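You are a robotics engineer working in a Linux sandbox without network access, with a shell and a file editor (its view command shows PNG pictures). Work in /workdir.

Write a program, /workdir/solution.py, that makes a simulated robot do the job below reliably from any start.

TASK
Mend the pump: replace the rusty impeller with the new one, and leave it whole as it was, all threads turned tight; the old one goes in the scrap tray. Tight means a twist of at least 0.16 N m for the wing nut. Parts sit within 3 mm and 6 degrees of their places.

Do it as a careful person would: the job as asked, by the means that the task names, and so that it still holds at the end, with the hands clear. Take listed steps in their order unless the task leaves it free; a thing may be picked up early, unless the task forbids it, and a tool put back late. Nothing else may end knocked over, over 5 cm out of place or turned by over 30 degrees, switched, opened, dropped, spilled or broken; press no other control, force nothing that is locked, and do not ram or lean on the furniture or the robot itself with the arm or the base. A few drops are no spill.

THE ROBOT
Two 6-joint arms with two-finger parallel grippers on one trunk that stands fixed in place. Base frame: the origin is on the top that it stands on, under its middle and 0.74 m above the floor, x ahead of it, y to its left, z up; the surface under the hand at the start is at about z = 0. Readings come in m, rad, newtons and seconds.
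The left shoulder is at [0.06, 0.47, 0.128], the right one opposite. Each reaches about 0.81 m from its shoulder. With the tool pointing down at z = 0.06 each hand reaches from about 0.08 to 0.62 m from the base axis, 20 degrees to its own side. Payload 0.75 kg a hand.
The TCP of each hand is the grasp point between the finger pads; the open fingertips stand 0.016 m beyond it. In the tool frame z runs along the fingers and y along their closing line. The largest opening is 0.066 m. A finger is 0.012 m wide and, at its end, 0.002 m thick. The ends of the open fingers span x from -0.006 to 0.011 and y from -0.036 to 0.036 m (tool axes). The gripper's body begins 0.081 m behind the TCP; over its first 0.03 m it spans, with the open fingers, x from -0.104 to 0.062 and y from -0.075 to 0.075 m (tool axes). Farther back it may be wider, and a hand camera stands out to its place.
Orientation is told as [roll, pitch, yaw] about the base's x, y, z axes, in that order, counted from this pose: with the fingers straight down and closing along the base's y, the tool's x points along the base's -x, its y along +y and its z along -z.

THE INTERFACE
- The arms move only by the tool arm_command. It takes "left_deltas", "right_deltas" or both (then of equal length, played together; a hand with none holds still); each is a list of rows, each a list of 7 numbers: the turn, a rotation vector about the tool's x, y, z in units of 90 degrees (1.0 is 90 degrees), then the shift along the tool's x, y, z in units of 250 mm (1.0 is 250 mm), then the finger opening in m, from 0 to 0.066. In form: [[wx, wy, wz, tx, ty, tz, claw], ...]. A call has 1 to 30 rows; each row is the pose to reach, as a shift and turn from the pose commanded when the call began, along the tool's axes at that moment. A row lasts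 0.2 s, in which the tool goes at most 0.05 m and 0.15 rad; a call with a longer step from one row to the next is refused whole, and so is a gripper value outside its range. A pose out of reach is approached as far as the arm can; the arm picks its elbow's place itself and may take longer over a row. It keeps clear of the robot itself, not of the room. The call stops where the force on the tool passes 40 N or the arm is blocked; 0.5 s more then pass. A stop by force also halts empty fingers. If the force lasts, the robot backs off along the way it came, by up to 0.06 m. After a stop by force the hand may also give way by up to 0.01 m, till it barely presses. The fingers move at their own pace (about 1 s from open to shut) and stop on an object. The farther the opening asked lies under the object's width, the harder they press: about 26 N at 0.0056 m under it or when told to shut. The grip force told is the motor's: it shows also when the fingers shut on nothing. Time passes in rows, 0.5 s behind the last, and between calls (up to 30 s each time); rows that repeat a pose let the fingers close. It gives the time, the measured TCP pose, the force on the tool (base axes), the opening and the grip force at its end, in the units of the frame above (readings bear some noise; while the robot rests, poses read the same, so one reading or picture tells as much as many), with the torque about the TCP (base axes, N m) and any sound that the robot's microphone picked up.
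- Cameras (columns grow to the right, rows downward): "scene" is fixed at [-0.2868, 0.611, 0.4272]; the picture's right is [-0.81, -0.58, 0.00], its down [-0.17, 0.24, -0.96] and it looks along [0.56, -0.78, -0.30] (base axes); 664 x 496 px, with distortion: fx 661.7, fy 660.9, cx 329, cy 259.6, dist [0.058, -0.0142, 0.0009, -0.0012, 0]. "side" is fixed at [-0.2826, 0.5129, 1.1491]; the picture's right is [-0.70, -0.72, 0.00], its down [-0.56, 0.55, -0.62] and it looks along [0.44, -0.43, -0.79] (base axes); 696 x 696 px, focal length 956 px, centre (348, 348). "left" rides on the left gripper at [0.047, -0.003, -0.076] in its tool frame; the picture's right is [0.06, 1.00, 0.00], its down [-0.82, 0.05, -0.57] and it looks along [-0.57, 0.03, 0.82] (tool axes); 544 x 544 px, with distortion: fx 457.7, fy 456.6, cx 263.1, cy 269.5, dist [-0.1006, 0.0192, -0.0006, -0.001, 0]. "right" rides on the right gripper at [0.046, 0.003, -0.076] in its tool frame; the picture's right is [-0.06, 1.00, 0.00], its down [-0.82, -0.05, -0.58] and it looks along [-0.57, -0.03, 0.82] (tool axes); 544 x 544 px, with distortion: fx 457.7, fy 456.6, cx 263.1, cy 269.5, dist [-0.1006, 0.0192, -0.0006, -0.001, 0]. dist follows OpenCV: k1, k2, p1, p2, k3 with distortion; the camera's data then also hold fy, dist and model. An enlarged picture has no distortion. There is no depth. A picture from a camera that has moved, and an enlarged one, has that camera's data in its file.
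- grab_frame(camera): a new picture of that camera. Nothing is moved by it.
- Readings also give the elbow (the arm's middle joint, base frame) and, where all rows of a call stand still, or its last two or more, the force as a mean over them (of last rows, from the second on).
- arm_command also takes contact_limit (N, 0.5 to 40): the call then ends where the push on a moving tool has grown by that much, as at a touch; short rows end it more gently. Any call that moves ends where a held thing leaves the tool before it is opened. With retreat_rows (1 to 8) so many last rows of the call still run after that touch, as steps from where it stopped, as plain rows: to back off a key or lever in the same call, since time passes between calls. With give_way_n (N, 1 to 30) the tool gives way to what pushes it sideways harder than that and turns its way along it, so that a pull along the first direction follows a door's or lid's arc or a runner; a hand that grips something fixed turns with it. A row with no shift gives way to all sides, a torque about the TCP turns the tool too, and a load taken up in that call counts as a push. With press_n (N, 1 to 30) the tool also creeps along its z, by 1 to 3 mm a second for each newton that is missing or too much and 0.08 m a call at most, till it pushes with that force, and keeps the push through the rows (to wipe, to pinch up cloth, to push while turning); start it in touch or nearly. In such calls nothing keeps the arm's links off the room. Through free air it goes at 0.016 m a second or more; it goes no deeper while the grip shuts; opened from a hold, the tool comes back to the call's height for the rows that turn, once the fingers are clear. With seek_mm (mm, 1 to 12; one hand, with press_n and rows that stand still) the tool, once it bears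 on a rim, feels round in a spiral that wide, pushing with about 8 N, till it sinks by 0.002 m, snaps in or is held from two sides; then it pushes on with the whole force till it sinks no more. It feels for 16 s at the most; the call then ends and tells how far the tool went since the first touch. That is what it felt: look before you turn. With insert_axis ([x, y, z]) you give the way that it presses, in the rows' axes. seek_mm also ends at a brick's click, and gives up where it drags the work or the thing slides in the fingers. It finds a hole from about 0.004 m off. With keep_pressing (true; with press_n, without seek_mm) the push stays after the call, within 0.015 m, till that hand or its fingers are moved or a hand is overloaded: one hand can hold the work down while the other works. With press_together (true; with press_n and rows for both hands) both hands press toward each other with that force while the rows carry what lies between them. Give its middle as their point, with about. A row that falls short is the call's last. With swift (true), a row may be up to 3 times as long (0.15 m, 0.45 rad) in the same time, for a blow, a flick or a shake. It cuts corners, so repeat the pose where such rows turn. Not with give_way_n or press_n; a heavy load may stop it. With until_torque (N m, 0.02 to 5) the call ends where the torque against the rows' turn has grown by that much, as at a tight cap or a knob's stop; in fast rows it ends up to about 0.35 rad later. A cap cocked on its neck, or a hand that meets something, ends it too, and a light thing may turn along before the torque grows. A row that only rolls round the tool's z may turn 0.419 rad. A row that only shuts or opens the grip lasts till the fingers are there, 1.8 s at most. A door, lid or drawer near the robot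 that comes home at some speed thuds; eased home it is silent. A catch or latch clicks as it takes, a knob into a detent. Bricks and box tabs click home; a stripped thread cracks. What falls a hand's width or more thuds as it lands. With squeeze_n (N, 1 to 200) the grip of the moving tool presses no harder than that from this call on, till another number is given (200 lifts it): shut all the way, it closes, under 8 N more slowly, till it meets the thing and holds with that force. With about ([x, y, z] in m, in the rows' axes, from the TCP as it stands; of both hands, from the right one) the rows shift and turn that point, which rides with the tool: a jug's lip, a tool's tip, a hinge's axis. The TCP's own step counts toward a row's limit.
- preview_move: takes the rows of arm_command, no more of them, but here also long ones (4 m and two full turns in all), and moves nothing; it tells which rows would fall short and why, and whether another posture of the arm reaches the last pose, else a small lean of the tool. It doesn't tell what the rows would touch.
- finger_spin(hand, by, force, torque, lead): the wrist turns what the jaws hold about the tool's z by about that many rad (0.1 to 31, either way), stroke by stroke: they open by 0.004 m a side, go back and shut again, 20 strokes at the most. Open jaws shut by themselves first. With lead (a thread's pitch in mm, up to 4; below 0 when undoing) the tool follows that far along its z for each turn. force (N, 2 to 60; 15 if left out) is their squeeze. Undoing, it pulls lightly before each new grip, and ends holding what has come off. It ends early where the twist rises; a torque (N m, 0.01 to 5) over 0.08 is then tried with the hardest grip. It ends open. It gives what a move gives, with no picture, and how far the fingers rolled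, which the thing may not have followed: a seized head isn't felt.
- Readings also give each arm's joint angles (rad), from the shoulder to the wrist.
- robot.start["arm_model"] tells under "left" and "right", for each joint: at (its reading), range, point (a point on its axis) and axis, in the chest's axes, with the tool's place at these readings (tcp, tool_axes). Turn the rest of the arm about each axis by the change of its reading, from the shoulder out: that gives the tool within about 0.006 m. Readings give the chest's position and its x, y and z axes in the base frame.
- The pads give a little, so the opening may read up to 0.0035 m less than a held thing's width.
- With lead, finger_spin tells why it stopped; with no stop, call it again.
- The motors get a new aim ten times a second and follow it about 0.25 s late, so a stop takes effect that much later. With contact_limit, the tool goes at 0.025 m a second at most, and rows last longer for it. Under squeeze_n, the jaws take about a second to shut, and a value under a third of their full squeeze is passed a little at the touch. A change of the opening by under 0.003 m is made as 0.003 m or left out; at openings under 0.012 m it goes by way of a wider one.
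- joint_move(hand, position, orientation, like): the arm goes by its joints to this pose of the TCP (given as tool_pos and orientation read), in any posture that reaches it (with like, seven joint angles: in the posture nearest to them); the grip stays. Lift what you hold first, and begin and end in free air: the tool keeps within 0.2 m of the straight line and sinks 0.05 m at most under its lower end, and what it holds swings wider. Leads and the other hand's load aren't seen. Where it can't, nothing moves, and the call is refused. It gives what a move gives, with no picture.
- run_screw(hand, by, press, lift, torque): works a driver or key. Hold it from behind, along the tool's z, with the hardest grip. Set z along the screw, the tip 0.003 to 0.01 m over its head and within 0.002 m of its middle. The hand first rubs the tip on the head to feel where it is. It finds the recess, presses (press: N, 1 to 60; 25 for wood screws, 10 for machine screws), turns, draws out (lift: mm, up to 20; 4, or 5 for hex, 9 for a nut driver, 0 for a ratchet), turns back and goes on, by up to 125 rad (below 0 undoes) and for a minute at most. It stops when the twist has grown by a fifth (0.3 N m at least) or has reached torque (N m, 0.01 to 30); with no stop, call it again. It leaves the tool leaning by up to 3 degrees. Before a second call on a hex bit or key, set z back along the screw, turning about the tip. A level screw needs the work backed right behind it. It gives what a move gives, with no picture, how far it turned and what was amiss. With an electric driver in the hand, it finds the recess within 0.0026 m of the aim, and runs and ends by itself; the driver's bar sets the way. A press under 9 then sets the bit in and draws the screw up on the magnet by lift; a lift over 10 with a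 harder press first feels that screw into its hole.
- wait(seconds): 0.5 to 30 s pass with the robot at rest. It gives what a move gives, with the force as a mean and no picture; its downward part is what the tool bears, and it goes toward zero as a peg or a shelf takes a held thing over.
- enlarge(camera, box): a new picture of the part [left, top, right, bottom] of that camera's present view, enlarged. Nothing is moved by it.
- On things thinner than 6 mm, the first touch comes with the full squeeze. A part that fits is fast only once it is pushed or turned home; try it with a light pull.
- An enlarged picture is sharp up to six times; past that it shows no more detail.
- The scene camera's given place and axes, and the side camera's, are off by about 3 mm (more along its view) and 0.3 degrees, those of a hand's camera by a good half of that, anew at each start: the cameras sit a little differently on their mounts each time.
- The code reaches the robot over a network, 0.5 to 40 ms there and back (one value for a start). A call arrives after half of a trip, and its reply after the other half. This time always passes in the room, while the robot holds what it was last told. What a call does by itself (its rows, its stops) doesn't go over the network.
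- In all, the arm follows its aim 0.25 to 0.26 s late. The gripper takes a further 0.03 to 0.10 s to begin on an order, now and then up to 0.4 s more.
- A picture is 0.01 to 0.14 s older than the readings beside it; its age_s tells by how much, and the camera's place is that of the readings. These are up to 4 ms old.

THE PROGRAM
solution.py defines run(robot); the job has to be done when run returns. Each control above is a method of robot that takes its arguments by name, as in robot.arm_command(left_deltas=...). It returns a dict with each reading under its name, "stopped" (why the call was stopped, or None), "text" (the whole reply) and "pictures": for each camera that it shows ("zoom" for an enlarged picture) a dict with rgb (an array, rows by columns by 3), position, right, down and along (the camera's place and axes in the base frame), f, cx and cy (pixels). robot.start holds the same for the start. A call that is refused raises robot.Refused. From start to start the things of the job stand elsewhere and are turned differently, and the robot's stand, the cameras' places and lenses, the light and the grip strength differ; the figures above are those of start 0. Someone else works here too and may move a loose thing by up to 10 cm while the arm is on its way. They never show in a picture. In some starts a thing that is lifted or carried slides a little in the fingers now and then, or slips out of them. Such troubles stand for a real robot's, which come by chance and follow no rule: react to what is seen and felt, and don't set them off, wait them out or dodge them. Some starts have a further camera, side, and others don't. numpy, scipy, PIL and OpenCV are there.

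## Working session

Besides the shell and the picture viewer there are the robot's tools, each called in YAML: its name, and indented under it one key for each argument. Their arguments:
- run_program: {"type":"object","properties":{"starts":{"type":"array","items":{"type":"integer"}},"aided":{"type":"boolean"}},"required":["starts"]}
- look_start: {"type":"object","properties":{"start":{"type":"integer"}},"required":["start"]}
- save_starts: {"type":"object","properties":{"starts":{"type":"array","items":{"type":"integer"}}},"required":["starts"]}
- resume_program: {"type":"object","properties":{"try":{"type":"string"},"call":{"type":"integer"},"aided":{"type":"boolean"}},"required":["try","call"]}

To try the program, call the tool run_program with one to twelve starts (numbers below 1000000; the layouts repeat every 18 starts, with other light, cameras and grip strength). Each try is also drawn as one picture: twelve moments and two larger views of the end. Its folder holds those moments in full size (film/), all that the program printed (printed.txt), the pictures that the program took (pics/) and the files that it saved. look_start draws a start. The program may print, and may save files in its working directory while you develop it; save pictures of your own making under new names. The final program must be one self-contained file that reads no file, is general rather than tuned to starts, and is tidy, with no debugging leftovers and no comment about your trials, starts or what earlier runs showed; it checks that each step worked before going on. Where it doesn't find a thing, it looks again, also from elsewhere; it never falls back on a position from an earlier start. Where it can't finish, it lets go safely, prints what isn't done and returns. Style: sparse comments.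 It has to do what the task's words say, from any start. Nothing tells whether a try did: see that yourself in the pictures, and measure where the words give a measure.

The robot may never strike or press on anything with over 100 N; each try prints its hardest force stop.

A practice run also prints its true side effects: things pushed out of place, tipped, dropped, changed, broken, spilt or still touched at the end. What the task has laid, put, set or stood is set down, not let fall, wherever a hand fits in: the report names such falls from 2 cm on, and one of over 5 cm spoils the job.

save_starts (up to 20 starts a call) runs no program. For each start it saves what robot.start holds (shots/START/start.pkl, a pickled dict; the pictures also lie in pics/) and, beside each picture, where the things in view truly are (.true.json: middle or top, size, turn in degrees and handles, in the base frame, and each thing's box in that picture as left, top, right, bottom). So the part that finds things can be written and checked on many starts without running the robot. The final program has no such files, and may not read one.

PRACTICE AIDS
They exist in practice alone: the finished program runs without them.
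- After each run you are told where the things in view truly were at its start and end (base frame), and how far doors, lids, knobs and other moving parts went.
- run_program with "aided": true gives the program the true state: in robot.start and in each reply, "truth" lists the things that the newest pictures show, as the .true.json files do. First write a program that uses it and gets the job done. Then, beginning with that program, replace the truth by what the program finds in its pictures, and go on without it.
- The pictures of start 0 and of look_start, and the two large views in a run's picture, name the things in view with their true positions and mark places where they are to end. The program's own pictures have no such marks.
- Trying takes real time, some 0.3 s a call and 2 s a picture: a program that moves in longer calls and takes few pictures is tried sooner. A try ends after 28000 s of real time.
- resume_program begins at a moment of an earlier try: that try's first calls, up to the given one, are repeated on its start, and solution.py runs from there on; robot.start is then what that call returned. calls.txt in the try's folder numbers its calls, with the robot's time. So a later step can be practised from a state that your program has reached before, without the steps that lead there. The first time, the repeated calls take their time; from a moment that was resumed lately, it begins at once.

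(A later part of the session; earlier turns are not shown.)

View /workdir/v/scene0.png

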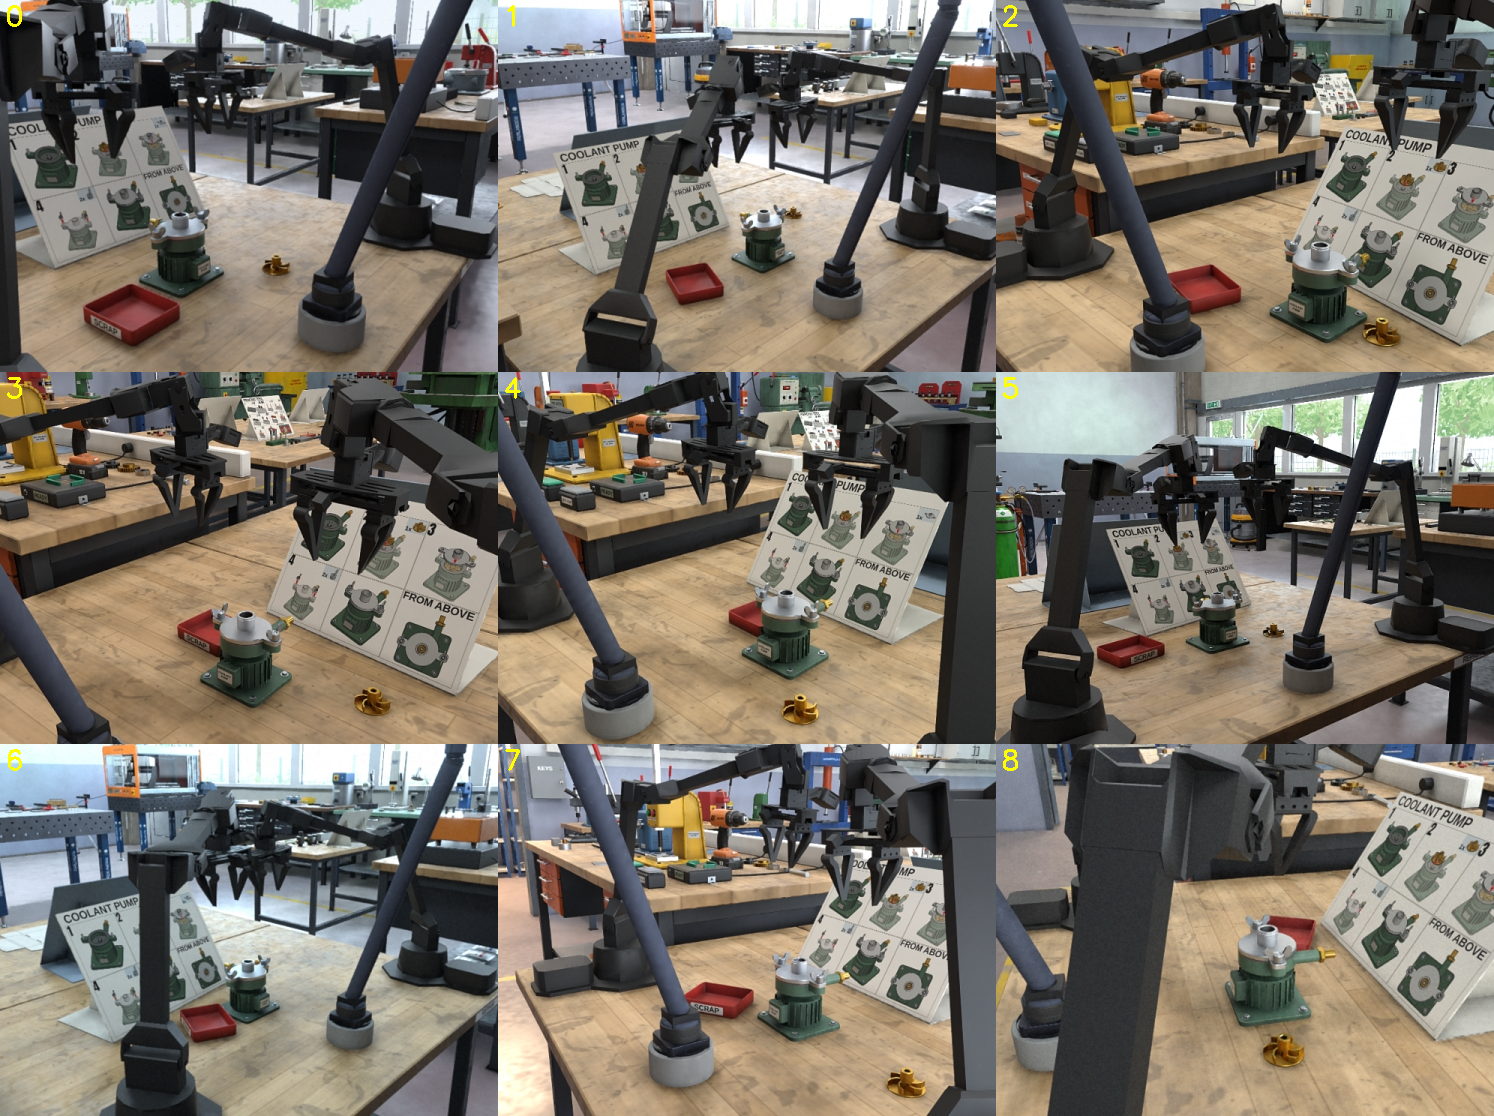

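View /workdir/v/scene1.png

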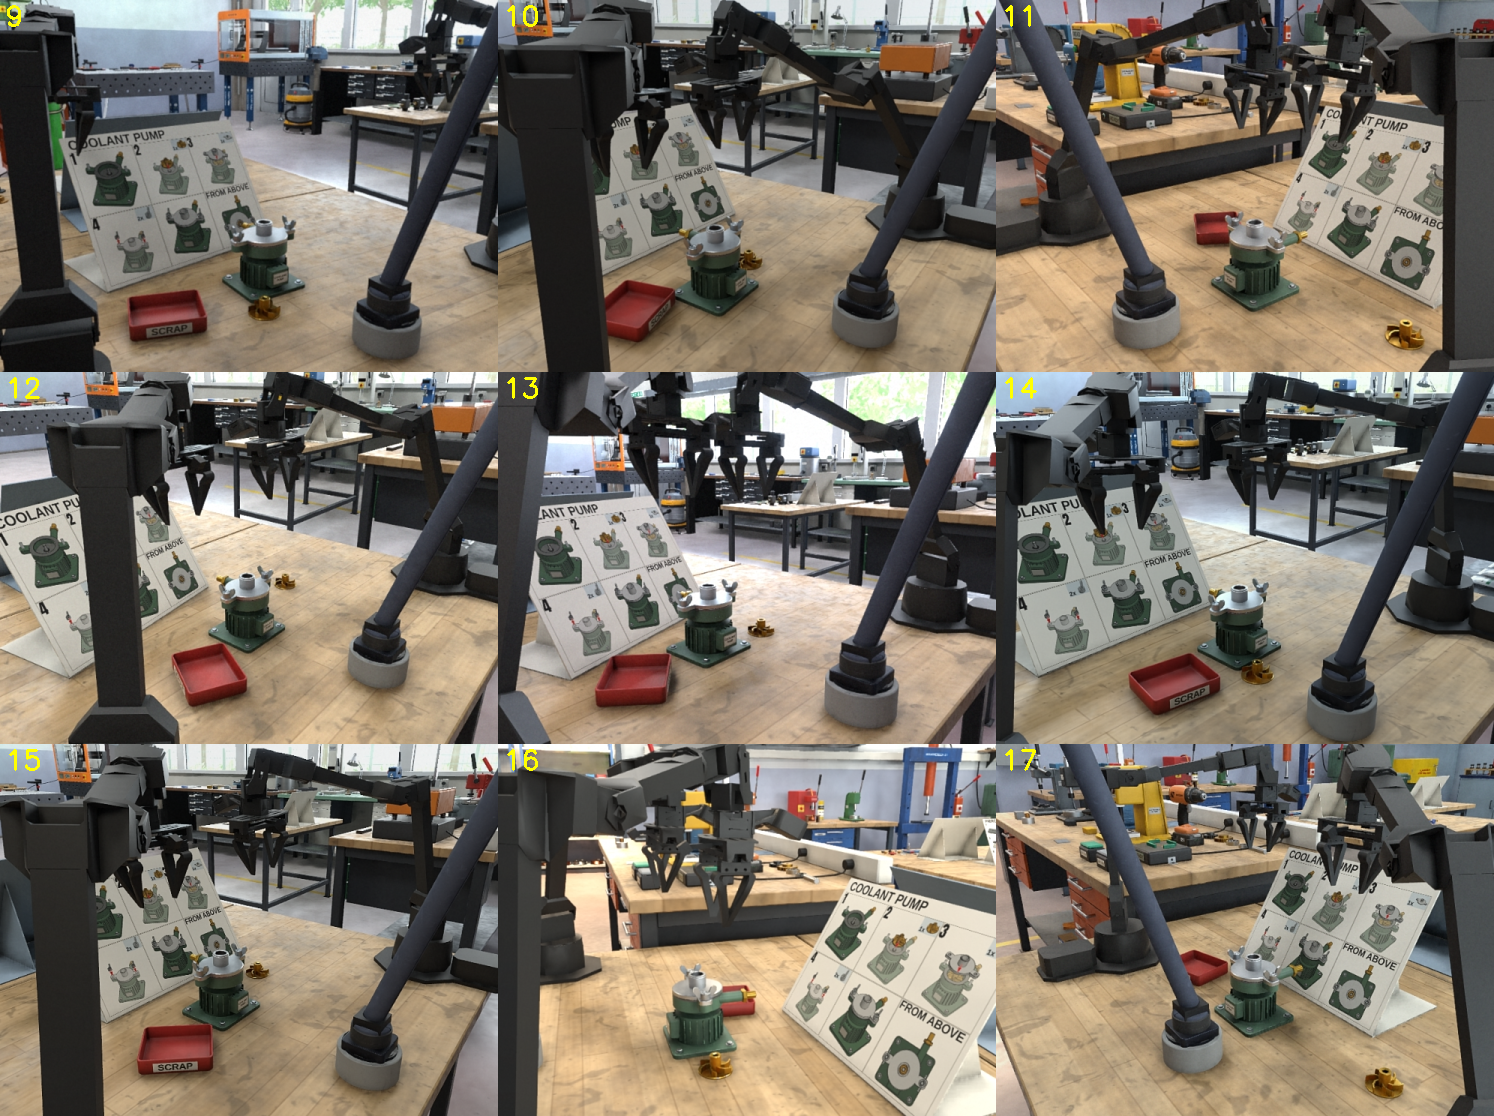

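View /workdir/v/side1.png

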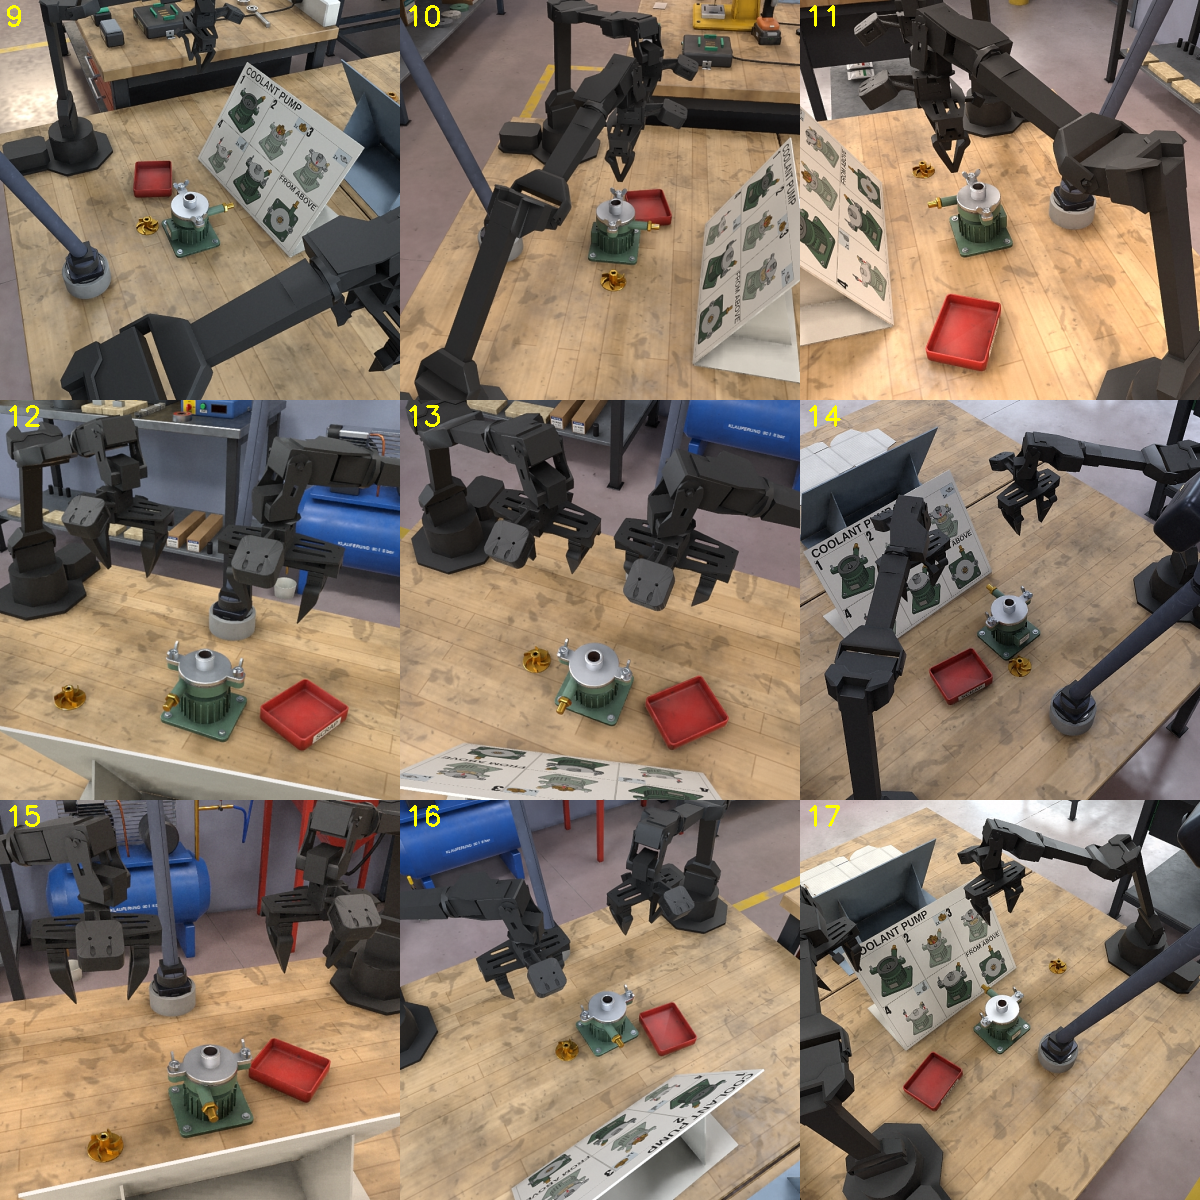

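```bash
cd /workdir; cat > solution.py <<'E'
import numpy as np
def run(robot):
    print([m for m in dir(robot) if not m.startswith('_')])
    r=robot.enlarge(camera='scene',box=[400,160,664,424]); print(r['text']); print({k:v for k,v in r['pictures']['zoom'].items() if k!='rgb'}, r['pictures']['zoom']['rgb'].shape)
    r=robot.enlarge(camera='scene',box=[480,215,590,325])
    r=robot.enlarge(camera='scene',box=[560,230,664,334])
    r=robot.enlarge(camera='scene',box=[270,280,400,410])
    r=robot.enlarge(camera='scene',box=[430,380,530,480])
    r=robot.grab_frame(camera='right'); print(r.keys()); print(r['text'])
E
```

```text
(no output)
```

run_program:
  starts: [3]
  aided: true

```text
start 3: the program ran to its end; ended at 0 s after 6 calls; force stops 0; side effects: none; picture: runs/002_start3/film.png
truly, at the start (base frame, m): new impeller middle [0.384, -0.203, 0.014], turned 8.0 degrees; pump cover middle [0.31, -0.003, 0.109], turned -90.0 degrees; wing nut middle [0.31, 0.055, 0.113], turned -90.0 degrees; wing nut middle [0.31, -0.061, 0.113], turned -90.0 degrees; scrap top [0.381, 0.133, 0.004], turned -93.0 degrees; scrap tray middle [0.381, 0.133, 0.014], turned -93.0 degrees; pump leaflet middle [0.605, -0.098, 0.133], turned -96.0 degrees
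truly, at the end (base frame, m): new impeller middle [0.384, -0.203, 0.014], turned 8.0 degrees; pump cover middle [0.31, -0.003, 0.109], turned -90.0 degrees; wing nut middle [0.31, 0.055, 0.113], turned -90.0 degrees; wing nut middle [0.31, -0.061, 0.113], turned -90.0 degrees; scrap top [0.381, 0.133, 0.004], turned -93.0 degrees; scrap tray middle [0.381, 0.133, 0.014], turned -93.0 degrees; pump leaflet middle [0.605, -0.098, 0.133], turned -96.0 degrees
['Refused', 'start']
1.89 times; it has an f, cx and cy of its own
{'position': array([-0.2739, -0.4813,  0.516 ]), 'right': array([ 0.6302, -0.7764,  0.    ]), 'down': array([-0.2929, -0.2378, -0.9261]), 'along': array([ 0.719 ,  0.5837, -0.3773]), 'f': 1295.3, 'cx': 10.2, 'cy': 188.2, 'age_s': 0.025} (498, 664, 3)
dict_keys(['stopped', 'text', 'taken', 'truth', 'pictures'])
taken
```

```bash
cd /workdir; ls -R runs | head -50; cat runs/002_start3/calls.txt
```

```text
runs:
002_start3

runs/002_start3:
calls.txt
film
film.png
pics
printed.txt
solution.py

runs/002_start3/film:
00_0s.png
01_0s.png
02_0s.png
03_0s.png
04_0s.png
05_0s.png
06_0s.png
07_0s.png
08_0s.png
09_0s.png
10_0s.png
11_0s.png

runs/002_start3/pics:
000_left.json
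000_left.png
000_right.json
000_right.png
000_scene.json
000_scene.png
000_side.json
000_side.png
001_zoom.json
001_zoom.png
002_zoom.json
002_zoom.png
003_zoom.json
003_zoom.png
004_zoom.json
004_zoom.png
005_zoom.json
005_zoom.png
006_right.json
006_right.png
1 0.1 s enlarge
2 0.1 s enlarge
3 0.1 s enlarge
4 0.1 s enlarge
5 0.1 s enlarge
6 0.1 s grab_frame
```

View /workdir/runs/002_start3/pics/001_zoom.png

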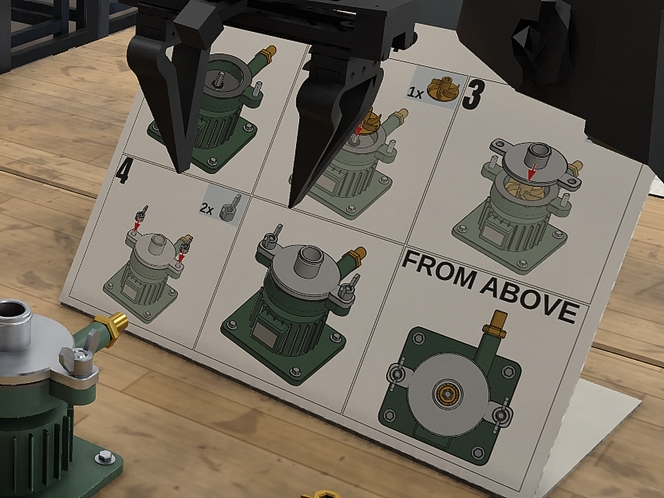

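```bash
cd /workdir; python3 -c "
import cv2,numpy as np
ims=[cv2.imread(f'runs/002_start3/pics/00{i}_zoom.png') for i in (2,3,4,5)]
cv2.imwrite('v/a.png',np.vstack([np.hstack(ims[:2]),np.hstack(ims[2:])]))"
```

```text
(no output)
```

View /workdir/v/a.png

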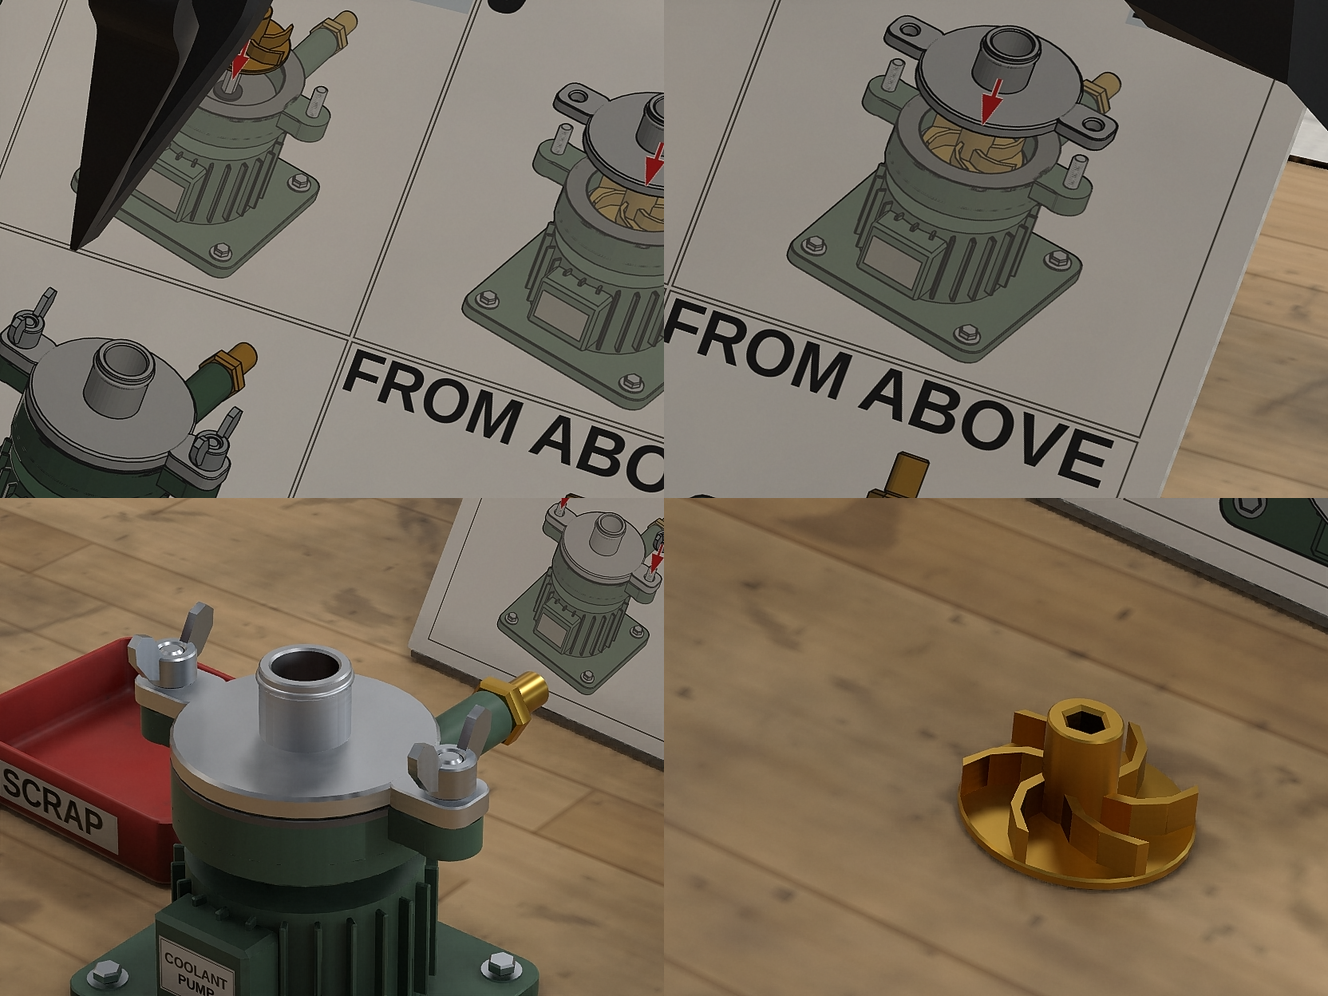

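```bash
cd /workdir; mkdir -p dev; cat > dev/base0.py <<'E'
import numpy as np, pickle, time
from scipy.spatial.transform import Rotation as Rot
R0=np.diag([-1.,1,-1])
def pose(r,h):
    return np.array(r[h+'_tool_pos']), Rot.from_euler('xyz',r[h+'_orientation']).as_matrix()@R0
def down(yaw): return Rot.from_euler('z',yaw).as_matrix()@R0
class A:
    def __init__(s,robot):
        s.robot=robot; s.r=robot.start; s.g={h:min(0.066,s.r[h+'_width']) for h in('left','right')}
    def show(s,h,tag=''):
        r=s.r
        print(tag,'t=%.1f'%r['time_s'],r[h+'_tool_pos'],r[h+'_orientation'],'F',r[h+'_contact_force'],'T',r[h+'_torque'],'w',r[h+'_width'],r[h+'_grip_force'],r['stopped'] or '')
    def rel(s,h,dp,dw=(0,0,0),g=None,n=None,hold=0,**kw):
        p,R=pose(s.r,h)
        if g is not None: s.g[h]=g
        t=R.T@np.array(dp,float); w=R.T@np.array(dw,float)
        n=n or int(max(1,np.ceil(np.linalg.norm(t)/0.03),np.ceil(np.linalg.norm(w)/0.12)))
        rows=[[*(w*k/n/(np.pi/2)),*(t*k/n/0.25),s.g[h]] for k in range(1,n+1)]
        rows+=[rows[-1]]*hold
        s.r=s.robot.arm_command(**{h+'_deltas':[[float(x) for x in r] for r in rows]},**kw)
        return s.r
    def goto(s,h,P,RR,it=1,**kw):
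        for i in range(it):
            p,R=pose(s.r,h)
            s.rel(h,np.array(P)-p,Rot.from_matrix(RR@R.T).as_rotvec(),**kw)
E
cat dev/base0.py - > solution.py <<'E'
def run(robot):
    a=A(robot); h='right'
    a.rel('left',[0,0.15,0.0]); print(a.r['text']); print(a.r.keys(), a.r['pictures'].keys())
    a.show(h)
    for i in range(3):
        a.goto(h,[0.29,-0.003,0.2],down(0)); a.show(h,'goto')
    robot.grab_frame(camera=h)
    for d in ([1,0,0],[0,1,0],[0,0,1]):
        for sg in (1,1,1,1,1,1,-1,-1,-1,-1,-1,-1):
            a.rel(h,np.array(d)*sg*0.001); a.show(h,str(np.array(d)*sg))
    for p,yaw in (([0.31,-0.003,0.16],0),([0.31,-0.061,0.15],0),([0.31,-0.003,0.2],1.57),([0.31,-0.003,0.2],0.8),([0.31,-0.003,0.2],-0.8),([0.31,-0.003,0.2],-1.57),([0.31,-0.003,0.25],0),([0.186,-0.137,0.2],0),([0.186,-0.137,0.06],0)):
        a.goto(h,p,down(yaw),2); a.show(h,'view'); print(a.r[h+'_joint angles'])
        robot.grab_frame(camera=h)
E
```

```text
(no output)
```

run_program:
  starts: [0]
  aided: true

```text
start 0: the program ran to its end; ended at 57 s after 68 calls; force stops 0; side effects: none; picture: runs/003_start0/film.png
truly, at the start (base frame, m): new impeller middle [0.186, -0.137, 0.014], turned 3.0 degrees; pump cover middle [0.31, -0.003, 0.109], turned -90.0 degrees; wing nut middle [0.31, 0.055, 0.113], turned -90.0 degrees; wing nut middle [0.31, -0.061, 0.113], turned -90.0 degrees; rusty impeller middle [0.31, -0.003, 0.094], turned -90.0 degrees; scrap top [0.271, 0.153, 0.004], turned 179.0 degrees; scrap tray middle [0.271, 0.153, 0.014], turned 179.0 degrees; pump leaflet middle [0.614, -0.097, 0.133], turned -93.0 degrees
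truly, at the end (base frame, m): new impeller middle [0.186, -0.137, 0.014], turned 3.0 degrees; pump cover middle [0.31, -0.003, 0.109], turned -90.0 degrees; wing nut middle [0.31, 0.055, 0.113], turned -90.0 degrees; wing nut middle [0.31, -0.061, 0.113], turned -90.0 degrees; scrap top [0.271, 0.153, 0.004], turned 179.0 degrees; scrap tray middle [0.271, 0.153, 0.014], turned 179.0 degrees; pump leaflet middle [0.614, -0.097, 0.133], turned -93.0 degrees
 [0.2894, -0.0032, 0.197] [-0.016, 0.009, -0.002] F [0.1, -0.2, -2.0] T [0.03, -0.02, 0.0] w 0.066 0.0 
[0 0 1] t=26.3 [0.2891, -0.0039, 0.1983] [-0.016, 0.011, -0.002] F [0.1, -3.3, -2.4] T [0.06, -0.04, -0.01] w 0.066 0.0 
[0 0 1] t=27.1 [0.289, -0.0039, 0.2007] [-0.014, 0.009, -0.002] F [-1.8, -3.9, -3.1] T [0.06, -0.02, 0.07] w 0.066 0.1 
[ 0  0 -1] t=27.8 [0.2889, -0.0038, 0.2008] [-0.014, 0.009, 0.0] F [0.0, -0.1, -0.4] T [-0.05, 0.04, 0.05] w 0.066 0.2 
[ 0  0 -1] t=28.5 [0.2896, -0.0028, 0.2008] [-0.007, 0.005, 0.0] F [3.3, 7.0, 2.8] T [-0.06, 0.01, -0.01] w 0.066 0.0 
[ 0  0 -1] t=29.2 [0.2895, -0.0029, 0.2] [-0.009, 0.005, 0.0] F [3.1, 7.3, 1.4] T [-0.07, 0.03, 0.02] w 0.066 0.1 
[ 0  0 -1] t=30.0 [0.2897, -0.0026, 0.198] [-0.009, 0.007, 0.0] F [3.8, 7.2, 3.1] T [-0.01, 0.06, 0.02] w 0.066 0.0 
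[ 0  0 -1] t=30.7 [0.2899, -0.0021, 0.1964] [-0.009, 0.007, 0.0] F [3.7, 8.2, 3.1] T [-0.04, 0.05, 0.05] w 0.066 0.0 
[ 0  0 -1] t=31.4 [0.2898, -0.0021, 0.1956] [-0.009, 0.007, 0.0] F [4.2, 7.4, 2.7] T [-0.04, 0.04, -0.01] w 0.066 0.0 
view t=33.1 [0.3094, -0.0029, 0.16] [0.004, 0.0, 0.007] F [3.7, 6.8, 1.8] T [-0.09, 0.0, -0.07] w 0.066 0.1 
[1.08, 0.658, 0.0, 0.81, 0.002, 1.67, 1.073]
view t=34.9 [0.3115, -0.0627, 0.1493] [-0.003, 0.004, 0.0] F [4.6, 7.3, -0.3] T [0.04, 0.0, -0.02] w 0.066 0.0 
[1.018, 0.436, 0.0, 1.22, 0.002, 1.491, 1.016]
view t=39.0 [0.3103, -0.0028, 0.201] [-0.007, -0.006, 1.569] F [-3.8, -6.7, -2.7] T [0.0, -0.01, -0.08] w 0.066 0.2 
[1.08, 0.71, 0.0, 0.576, -0.005, 1.848, -0.492]
view t=41.6 [0.3087, -0.0012, 0.1988] [0.002, 0.004, 0.806] F [1.7, 2.7, 2.7] T [-0.03, 0.05, 0.08] w 0.066 0.1 
[1.082, 0.728, 0.0, 0.553, 0.003, 1.866, 0.276]
view t=45.7 [0.3082, -0.0035, 0.1953] [-0.014, -0.005, -0.801] F [0.1, 1.6, -2.5] T [0.0, -0.08, 0.03] w 0.066 0.0 
[1.082, 0.721, 0.0, 0.578, 0.0, 1.857, 1.881]
view t=48.4 [0.3108, -0.0026, 0.2059] [0.006, 0.012, -1.572] F [0.2, 1.8, 1.1] T [-0.05, 0.0, 0.0] w 0.066 0.0 
[1.077, 0.716, 0.0, 0.552, 0.002, 1.862, 2.651]
view t=51.5 [0.309, -0.0059, 0.232] [0.012, 0.005, -0.621] F [-0.6, -0.5, 1.0] T [-0.08, 0.02, -0.1] w 0.066 0.1 
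[1.077, 0.834, 0.0, 0.229, 0.005, 2.066, 1.702]
view t=54.4 [0.1856, -0.1391, 0.1979] [-0.009, 0.002, 0.003] F [2.2, 3.1, -0.4] T [-0.04, 0.0, -0.04] w 0.066 0.0 
[1.21, -0.007, 0.0, 1.681, -0.002, 1.477, 1.204]
view t=56.8 [0.1854, -0.1362, 0.0588] [0.008, -0.002, 0.002] F [0.0, 0.4, 2.1] T [-0.06, 0.01, 0.04] w 0.066 0.1 
[1.21, 0.138, 0.0, 1.99, 0.003, 1.005, 1.204]
```

```bash
cd /workdir; ls runs/*/pics | tail -30 | tr '\n' ' '
```

```text
 runs/003_start0/pics: 000_left.json 000_left.png 000_right.json 000_right.png 000_scene.json 000_scene.png 000_side.json 000_side.png 005_right.json 005_right.png 050_right.json 050_right.png 053_right.json 053_right.png 057_right.json 057_right.png 060_right.json 060_right.png 064_right.json 064_right.png 067_right.json 067_right.png 071_right.json 071_right.png 074_right.json 074_right.png 078_right.json 078_right.png 
```

```bash
cd /workdir; head -68 runs/003_start0/printed.txt | cut -c1-400; python3 -c "
import cv2,numpy as np,glob
f=sorted(glob.glob('runs/003_start0/pics/0[5-9]*_right.png'))
ims=[cv2.imread(x) for x in f]
cv2.imwrite('v/a.png',np.vstack([np.hstack(ims[i:i+3]) for i in (0,3,6)]))"
```

```text
time_s: 1.8
left_tool_pos: [0.3149, 0.3093, 0.274]
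left_orientation: [0.012, 0.019, -0.002]
left_contact_force: [3.9, -2.7, 3.4]
left_torque: [0.0, 0.05, 0.04]
left_width: 0.066
left_grip_force: 0.0
left_joint angles: [0.562, -0.168, 0.0, 1.604, 0.0, 1.728, 0.56]
left_elbow: [0.0672, 0.465, 0.4339]
right_tool_pos: [0.3274, -0.1325, 0.2737]
right_orientation: [-0.014, 0.009, 0.007]
right_contact_force: [2.8, 2.3, 2.4]
right_torque: [-0.07, 0.02, -0.05]
right_width: 0.066
right_grip_force: 0.0
right_joint angles: [0.901, 0.293, 0.0, 1.023, 0.0, 1.841, 0.894]
right_elbow: [0.149, -0.3569, 0.398]
left joints allow a turn about the tool's z of: [3.491, -2.443]
chest position: [-0.0002, 0.0, 0.128]
chest axes: [[1.0, 0.0, 0.0], [0.0, 1.0, 0.0], [0.0, 0.0, 1.0]]
dict_keys(['stopped', 'text', 'time_s', 'left_tool_pos', 'left_orientation', 'left_contact_force', 'left_torque', 'left_width', 'left_grip_force', 'left_joint angles', 'left_elbow', 'right_tool_pos', 'right_orientation', 'right_contact_force', 'right_torque', 'right_width', 'right_grip_force', 'right_joint angles', 'right_elbow', "left joints allow a turn about the tool's z of", 'chest position', 
 t=1.8 [0.3274, -0.1325, 0.2737] [-0.014, 0.009, 0.007] F [2.8, 2.3, 2.4] T [-0.07, 0.02, -0.05] w 0.066 0.0 
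goto t=3.5 [0.2904, -0.0044, 0.2024] [-0.009, -0.003, 0.005] F [-4.3, -9.8, -4.0] T [0.08, 0.01, 0.07] w 0.066 0.1 
goto t=4.2 [0.2904, -0.0011, 0.197] [0.003, 0.0, 0.0] F [3.5, 4.5, 1.7] T [-0.05, 0.03, 0.06] w 0.066 0.1 
goto t=4.9 [0.289, -0.0036, 0.1986] [-0.009, 0.007, 0.0] F [-3.3, -6.0, -2.7] T [0.08, 0.03, 0.0] w 0.066 0.0 
[1 0 0] t=5.7 [0.2894, -0.0029, 0.1988] [-0.005, 0.005, 0.0] F [1.4, 4.8, 1.6] T [-0.06, 0.04, -0.03] w 0.066 0.1 
[1 0 0] t=6.4 [0.2894, -0.0031, 0.1988] [-0.005, 0.005, 0.0] F [-1.9, -4.2, -2.0] T [0.02, -0.01, -0.03] w 0.066 0.0 
[1 0 0] t=7.1 [0.2893, -0.0033, 0.1989] [-0.007, 0.005, -0.002] F [-3.1, -6.0, -3.5] T [0.07, 0.01, -0.03] w 0.066 0.1 
[1 0 0] t=7.9 [0.29, -0.0035, 0.1997] [-0.005, 0.006, 0.0] F [-4.2, -6.2, -3.5] T [0.04, -0.02, -0.07] w 0.066 0.0 
[1 0 0] t=8.6 [0.2906, -0.0033, 0.201] [-0.004, 0.004, 0.0] F [-3.1, -4.3, -1.9] T [0.02, -0.03, -0.05] w 0.066 0.2 
[1 0 0] t=9.3 [0.2911, -0.0034, 0.2011] [-0.002, 0.003, -0.002] F [-5.2, -8.5, -2.9] T [0.0, 0.01, -0.08] w 0.066 0.1 
[-1  0  0] t=10.1 [0.2914, -0.0032, 0.2021] [0.0, 0.002, -0.002] F [-1.5, -1.9, -0.1] T [-0.08, 0.06, -0.06] w 0.066 0.0 
[-1  0  0] t=10.8 [0.2916, -0.0029, 0.2014] [0.002, 0.002, -0.002] F [2.1, 4.2, 2.8] T [-0.05, 0.03, -0.05] w 0.066 0.0 
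[-1  0  0] t=11.5 [0.2916, -0.003, 0.2013] [0.002, 0.002, -0.002] F [1.5, 1.4, 1.3] T [0.0, 0.04, 0.02] w 0.066 0.1 
[-1  0  0] t=12.2 [0.2914, -0.0035, 0.1985] [-0.004, 0.003, -0.002] F [2.1, 5.8, 3.7] T [-0.05, 0.04, 0.01] w 0.066 0.1 
[-1  0  0] t=13.0 [0.2915, -0.0035, 0.1968] [-0.007, 0.005, -0.002] F [1.9, 1.9, 0.7] T [0.05, -0.01, 0.02] w 0.066 0.1 
[-1  0  0] t=13.9 [0.2912, -0.004, 0.1969] [-0.009, 0.007, -0.001] F [0.8, 3.3, 1.2] T [-0.05, 0.04, 0.07] w 0.066 0.2 
[0 1 0] t=14.6 [0.2909, -0.0043, 0.197] [-0.01, 0.007, -0.001] F [-1.6, -5.6, -3.0] T [0.08, -0.01, 0.09] w 0.066 0.1 
[0 1 0] t=15.3 [0.2909, -0.0042, 0.1973] [-0.009, 0.007, -0.001] F [-2.9, -6.0, -3.7] T [0.02, 0.04, 0.05] w 0.066 0.1 
[0 1 0] t=16.1 [0.291, -0.0036, 0.1987] [-0.005, 0.005, -0.002] F [-2.6, -6.8, -3.0] T [0.04, -0.02, 0.03] w 0.066 0.0 
[0 1 0] t=16.8 [0.2912, -0.0027, 0.2026] [-0.002, 0.004, -0.002] F [-3.9, -9.4, -3.8] T [0.09, 0.0, 0.06] w 0.066 0.0 
[0 1 0] t=17.6 [0.2916, -0.0014, 0.2022] [-0.002, 0.004, -0.002] F [-3.9, -9.3, -2.6] T [0.05, 0.0, 0.08] w 0.066 0.2 
[0 1 0] t=18.4 [0.2912, -0.0002, 0.2021] [-0.002, 0.004, -0.002] F [-5.0, -9.7, -3.6] T [0.06, 0.0, 0.06] w 0.066 0.0 
[ 0 -1  0] t=19.1 [0.2916, 0.0005, 0.2019] [0.002, 0.001, -0.002] F [0.8, 1.3, 2.5] T [-0.03, 0.02, 0.09] w 0.066 0.2 
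[ 0 -1  0] t=19.8 [0.2914, 0.0001, 0.1997] [-0.002, 0.003, -0.002] F [2.3, 3.7, 2.2] T [-0.09, 0.02, 0.04] w 0.066 0.1 
[ 0 -1  0] t=20.5 [0.2911, -0.0003, 0.1952] [-0.009, 0.007, -0.002] F [3.9, 8.2, 2.0] T [-0.07, 0.05, 0.06] w 0.066 0.0 
[ 0 -1  0] t=21.3 [0.2911, -0.0005, 0.1941] [-0.01, 0.007, -0.002] F [4.6, 7.8, 3.2] T [-0.06, 0.04, 0.05] w 0.066 0.1 
[ 0 -1  0] t=22.0 [0.2906, -0.0007, 0.1903] [-0.016, 0.01, -0.002] F [5.1, 11.2, 2.6] T [-0.05, 0.07, 0.03] w 0.066 0.0 
[ 0 -1  0] t=22.7 [0.2899, -0.0026, 0.191] [-0.016, 0.01, -0.002] F [4.6, 10.9, 2.9] T [-0.04, 0.04, 0.01] w 0.066 0.1 
[0 0 1] t=23.4 [0.2895, -0.0032, 0.1911] [-0.019, 0.012, -0.002] F [0.1, 1.4, -2.6] T [0.08, -0.02, -0.01] w 0.066 0.1 
[0 0 1] t=24.2 [0.2894, -0.0034, 0.1941] [-0.017, 0.011, -0.002] F [-0.5, -3.3, -2.0] T [0.04, -0.02, 0.04] w 0.066 0.1 
[0 0 1] t=24.9 [0.2894, -0.0032, 0.1967] [-0.016, 0.011, -0.002] F [-2.2, -4.2, -2.5] T [0.03, 0.0, 0.04] w 0.066 0.1 
[0 0 1] t=25.6 [0.2894, -0.0032, 0.197] [-0.016, 0.009, -0.002] F [0.1, -0.2, -2.0] T [0.03, -0.02, 0.0] w 0.066 0.0 
[0 0 1] t=26.3 [0.2891, -0.0039, 0.1983] [-0.016, 0.011, -0.002] F [0.1, -3.3, -2.4] T [0.06, -0.04, -0.01] w 0.066 0.0 
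[0 0 1] t=27.1 [0.289, -0.0039, 0.2007] [-0.014, 0.009, -0.002] F [-1.8, -3.9, -3.1] T [0.06, -0.02, 0.07] w 0.066 0.1 
[ 0  0 -1] t=27.8 [0.2889, -0.0038, 0.2008] [-0.014, 0.009, 0.0] F [0.0, -0.1, -0.4] T [-0.05, 0.04, 0.05] w 0.066 0.2 
[ 0  0 -1] t=28.5 [0.2896, -0.0028, 0.2008] [-0.007, 0.005, 0.0] F [3.3, 7.0, 2.8] T [-0.06, 0.01, -0.01] w 0.066 0.0 
[ 0  0 -1] t=29.2 [0.2895, -0.0029, 0.2] [-0.009, 0.005, 0.0] F [3.1, 7.3, 1.4] T [-0.07, 0.03, 0.02] w 0.066 0.1 
[ 0  0 -1] t=30.0 [0.2897, -0.0026, 0.198] [-0.009, 0.007, 0.0] F [3.8, 7.2, 3.1] T [-0.01, 0.06, 0.02] w 0.066 0.0 
[ 0  0 -1] t=30.7 [0.2899, -0.0021, 0.1964] [-0.009, 0.007, 0.0] F [3.7, 8.2, 3.1] T [-0.04, 0.05, 0.05] w 0.066 0.0 
[ 0  0 -1] t=31.4 [0.2898, -0.0021, 0.1956] [-0.009, 0.007, 0.0] F [4.2, 7.4, 2.7] T [-0.04, 0.04, -0.01] w 0.066 0.0 
view t=33.1 [0.3094, -0.0029, 0.16] [0.004, 0.0, 0.007] F [3.7, 6.8, 1.8] T [-0.09, 0.0, -0.07] w 0.066 0.1 
[1.08, 0.658, 0.0, 0.81, 0.002, 1.67, 1.073]
view t=34.9 [0.3115, -0.0627, 0.1493] [-0.003, 0.004, 0.0] F [4.6, 7.3, -0.3] T [0.04, 0.0, -0.02] w 0.066 0.0 
[1.018, 0.436, 0.0, 1.22, 0.002, 1.491, 1.016]
view t=39.0 [0.3103, -0.0028, 0.201] [-0.007, -0.006, 1.569] F [-3.8, -6.7, -2.7] T [0.0, -0.01, -0.08] w 0.066 0.2 
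[1.08, 0.71, 0.0, 0.576, -0.005, 1.848, -0.492]
view t=41.6 [0.3087, -0.0012, 0.1988] [0.002, 0.004, 0.806] F [1.7, 2.7, 2.7] T [-0.03, 0.05, 0.08] w 0.066 0.1 
```

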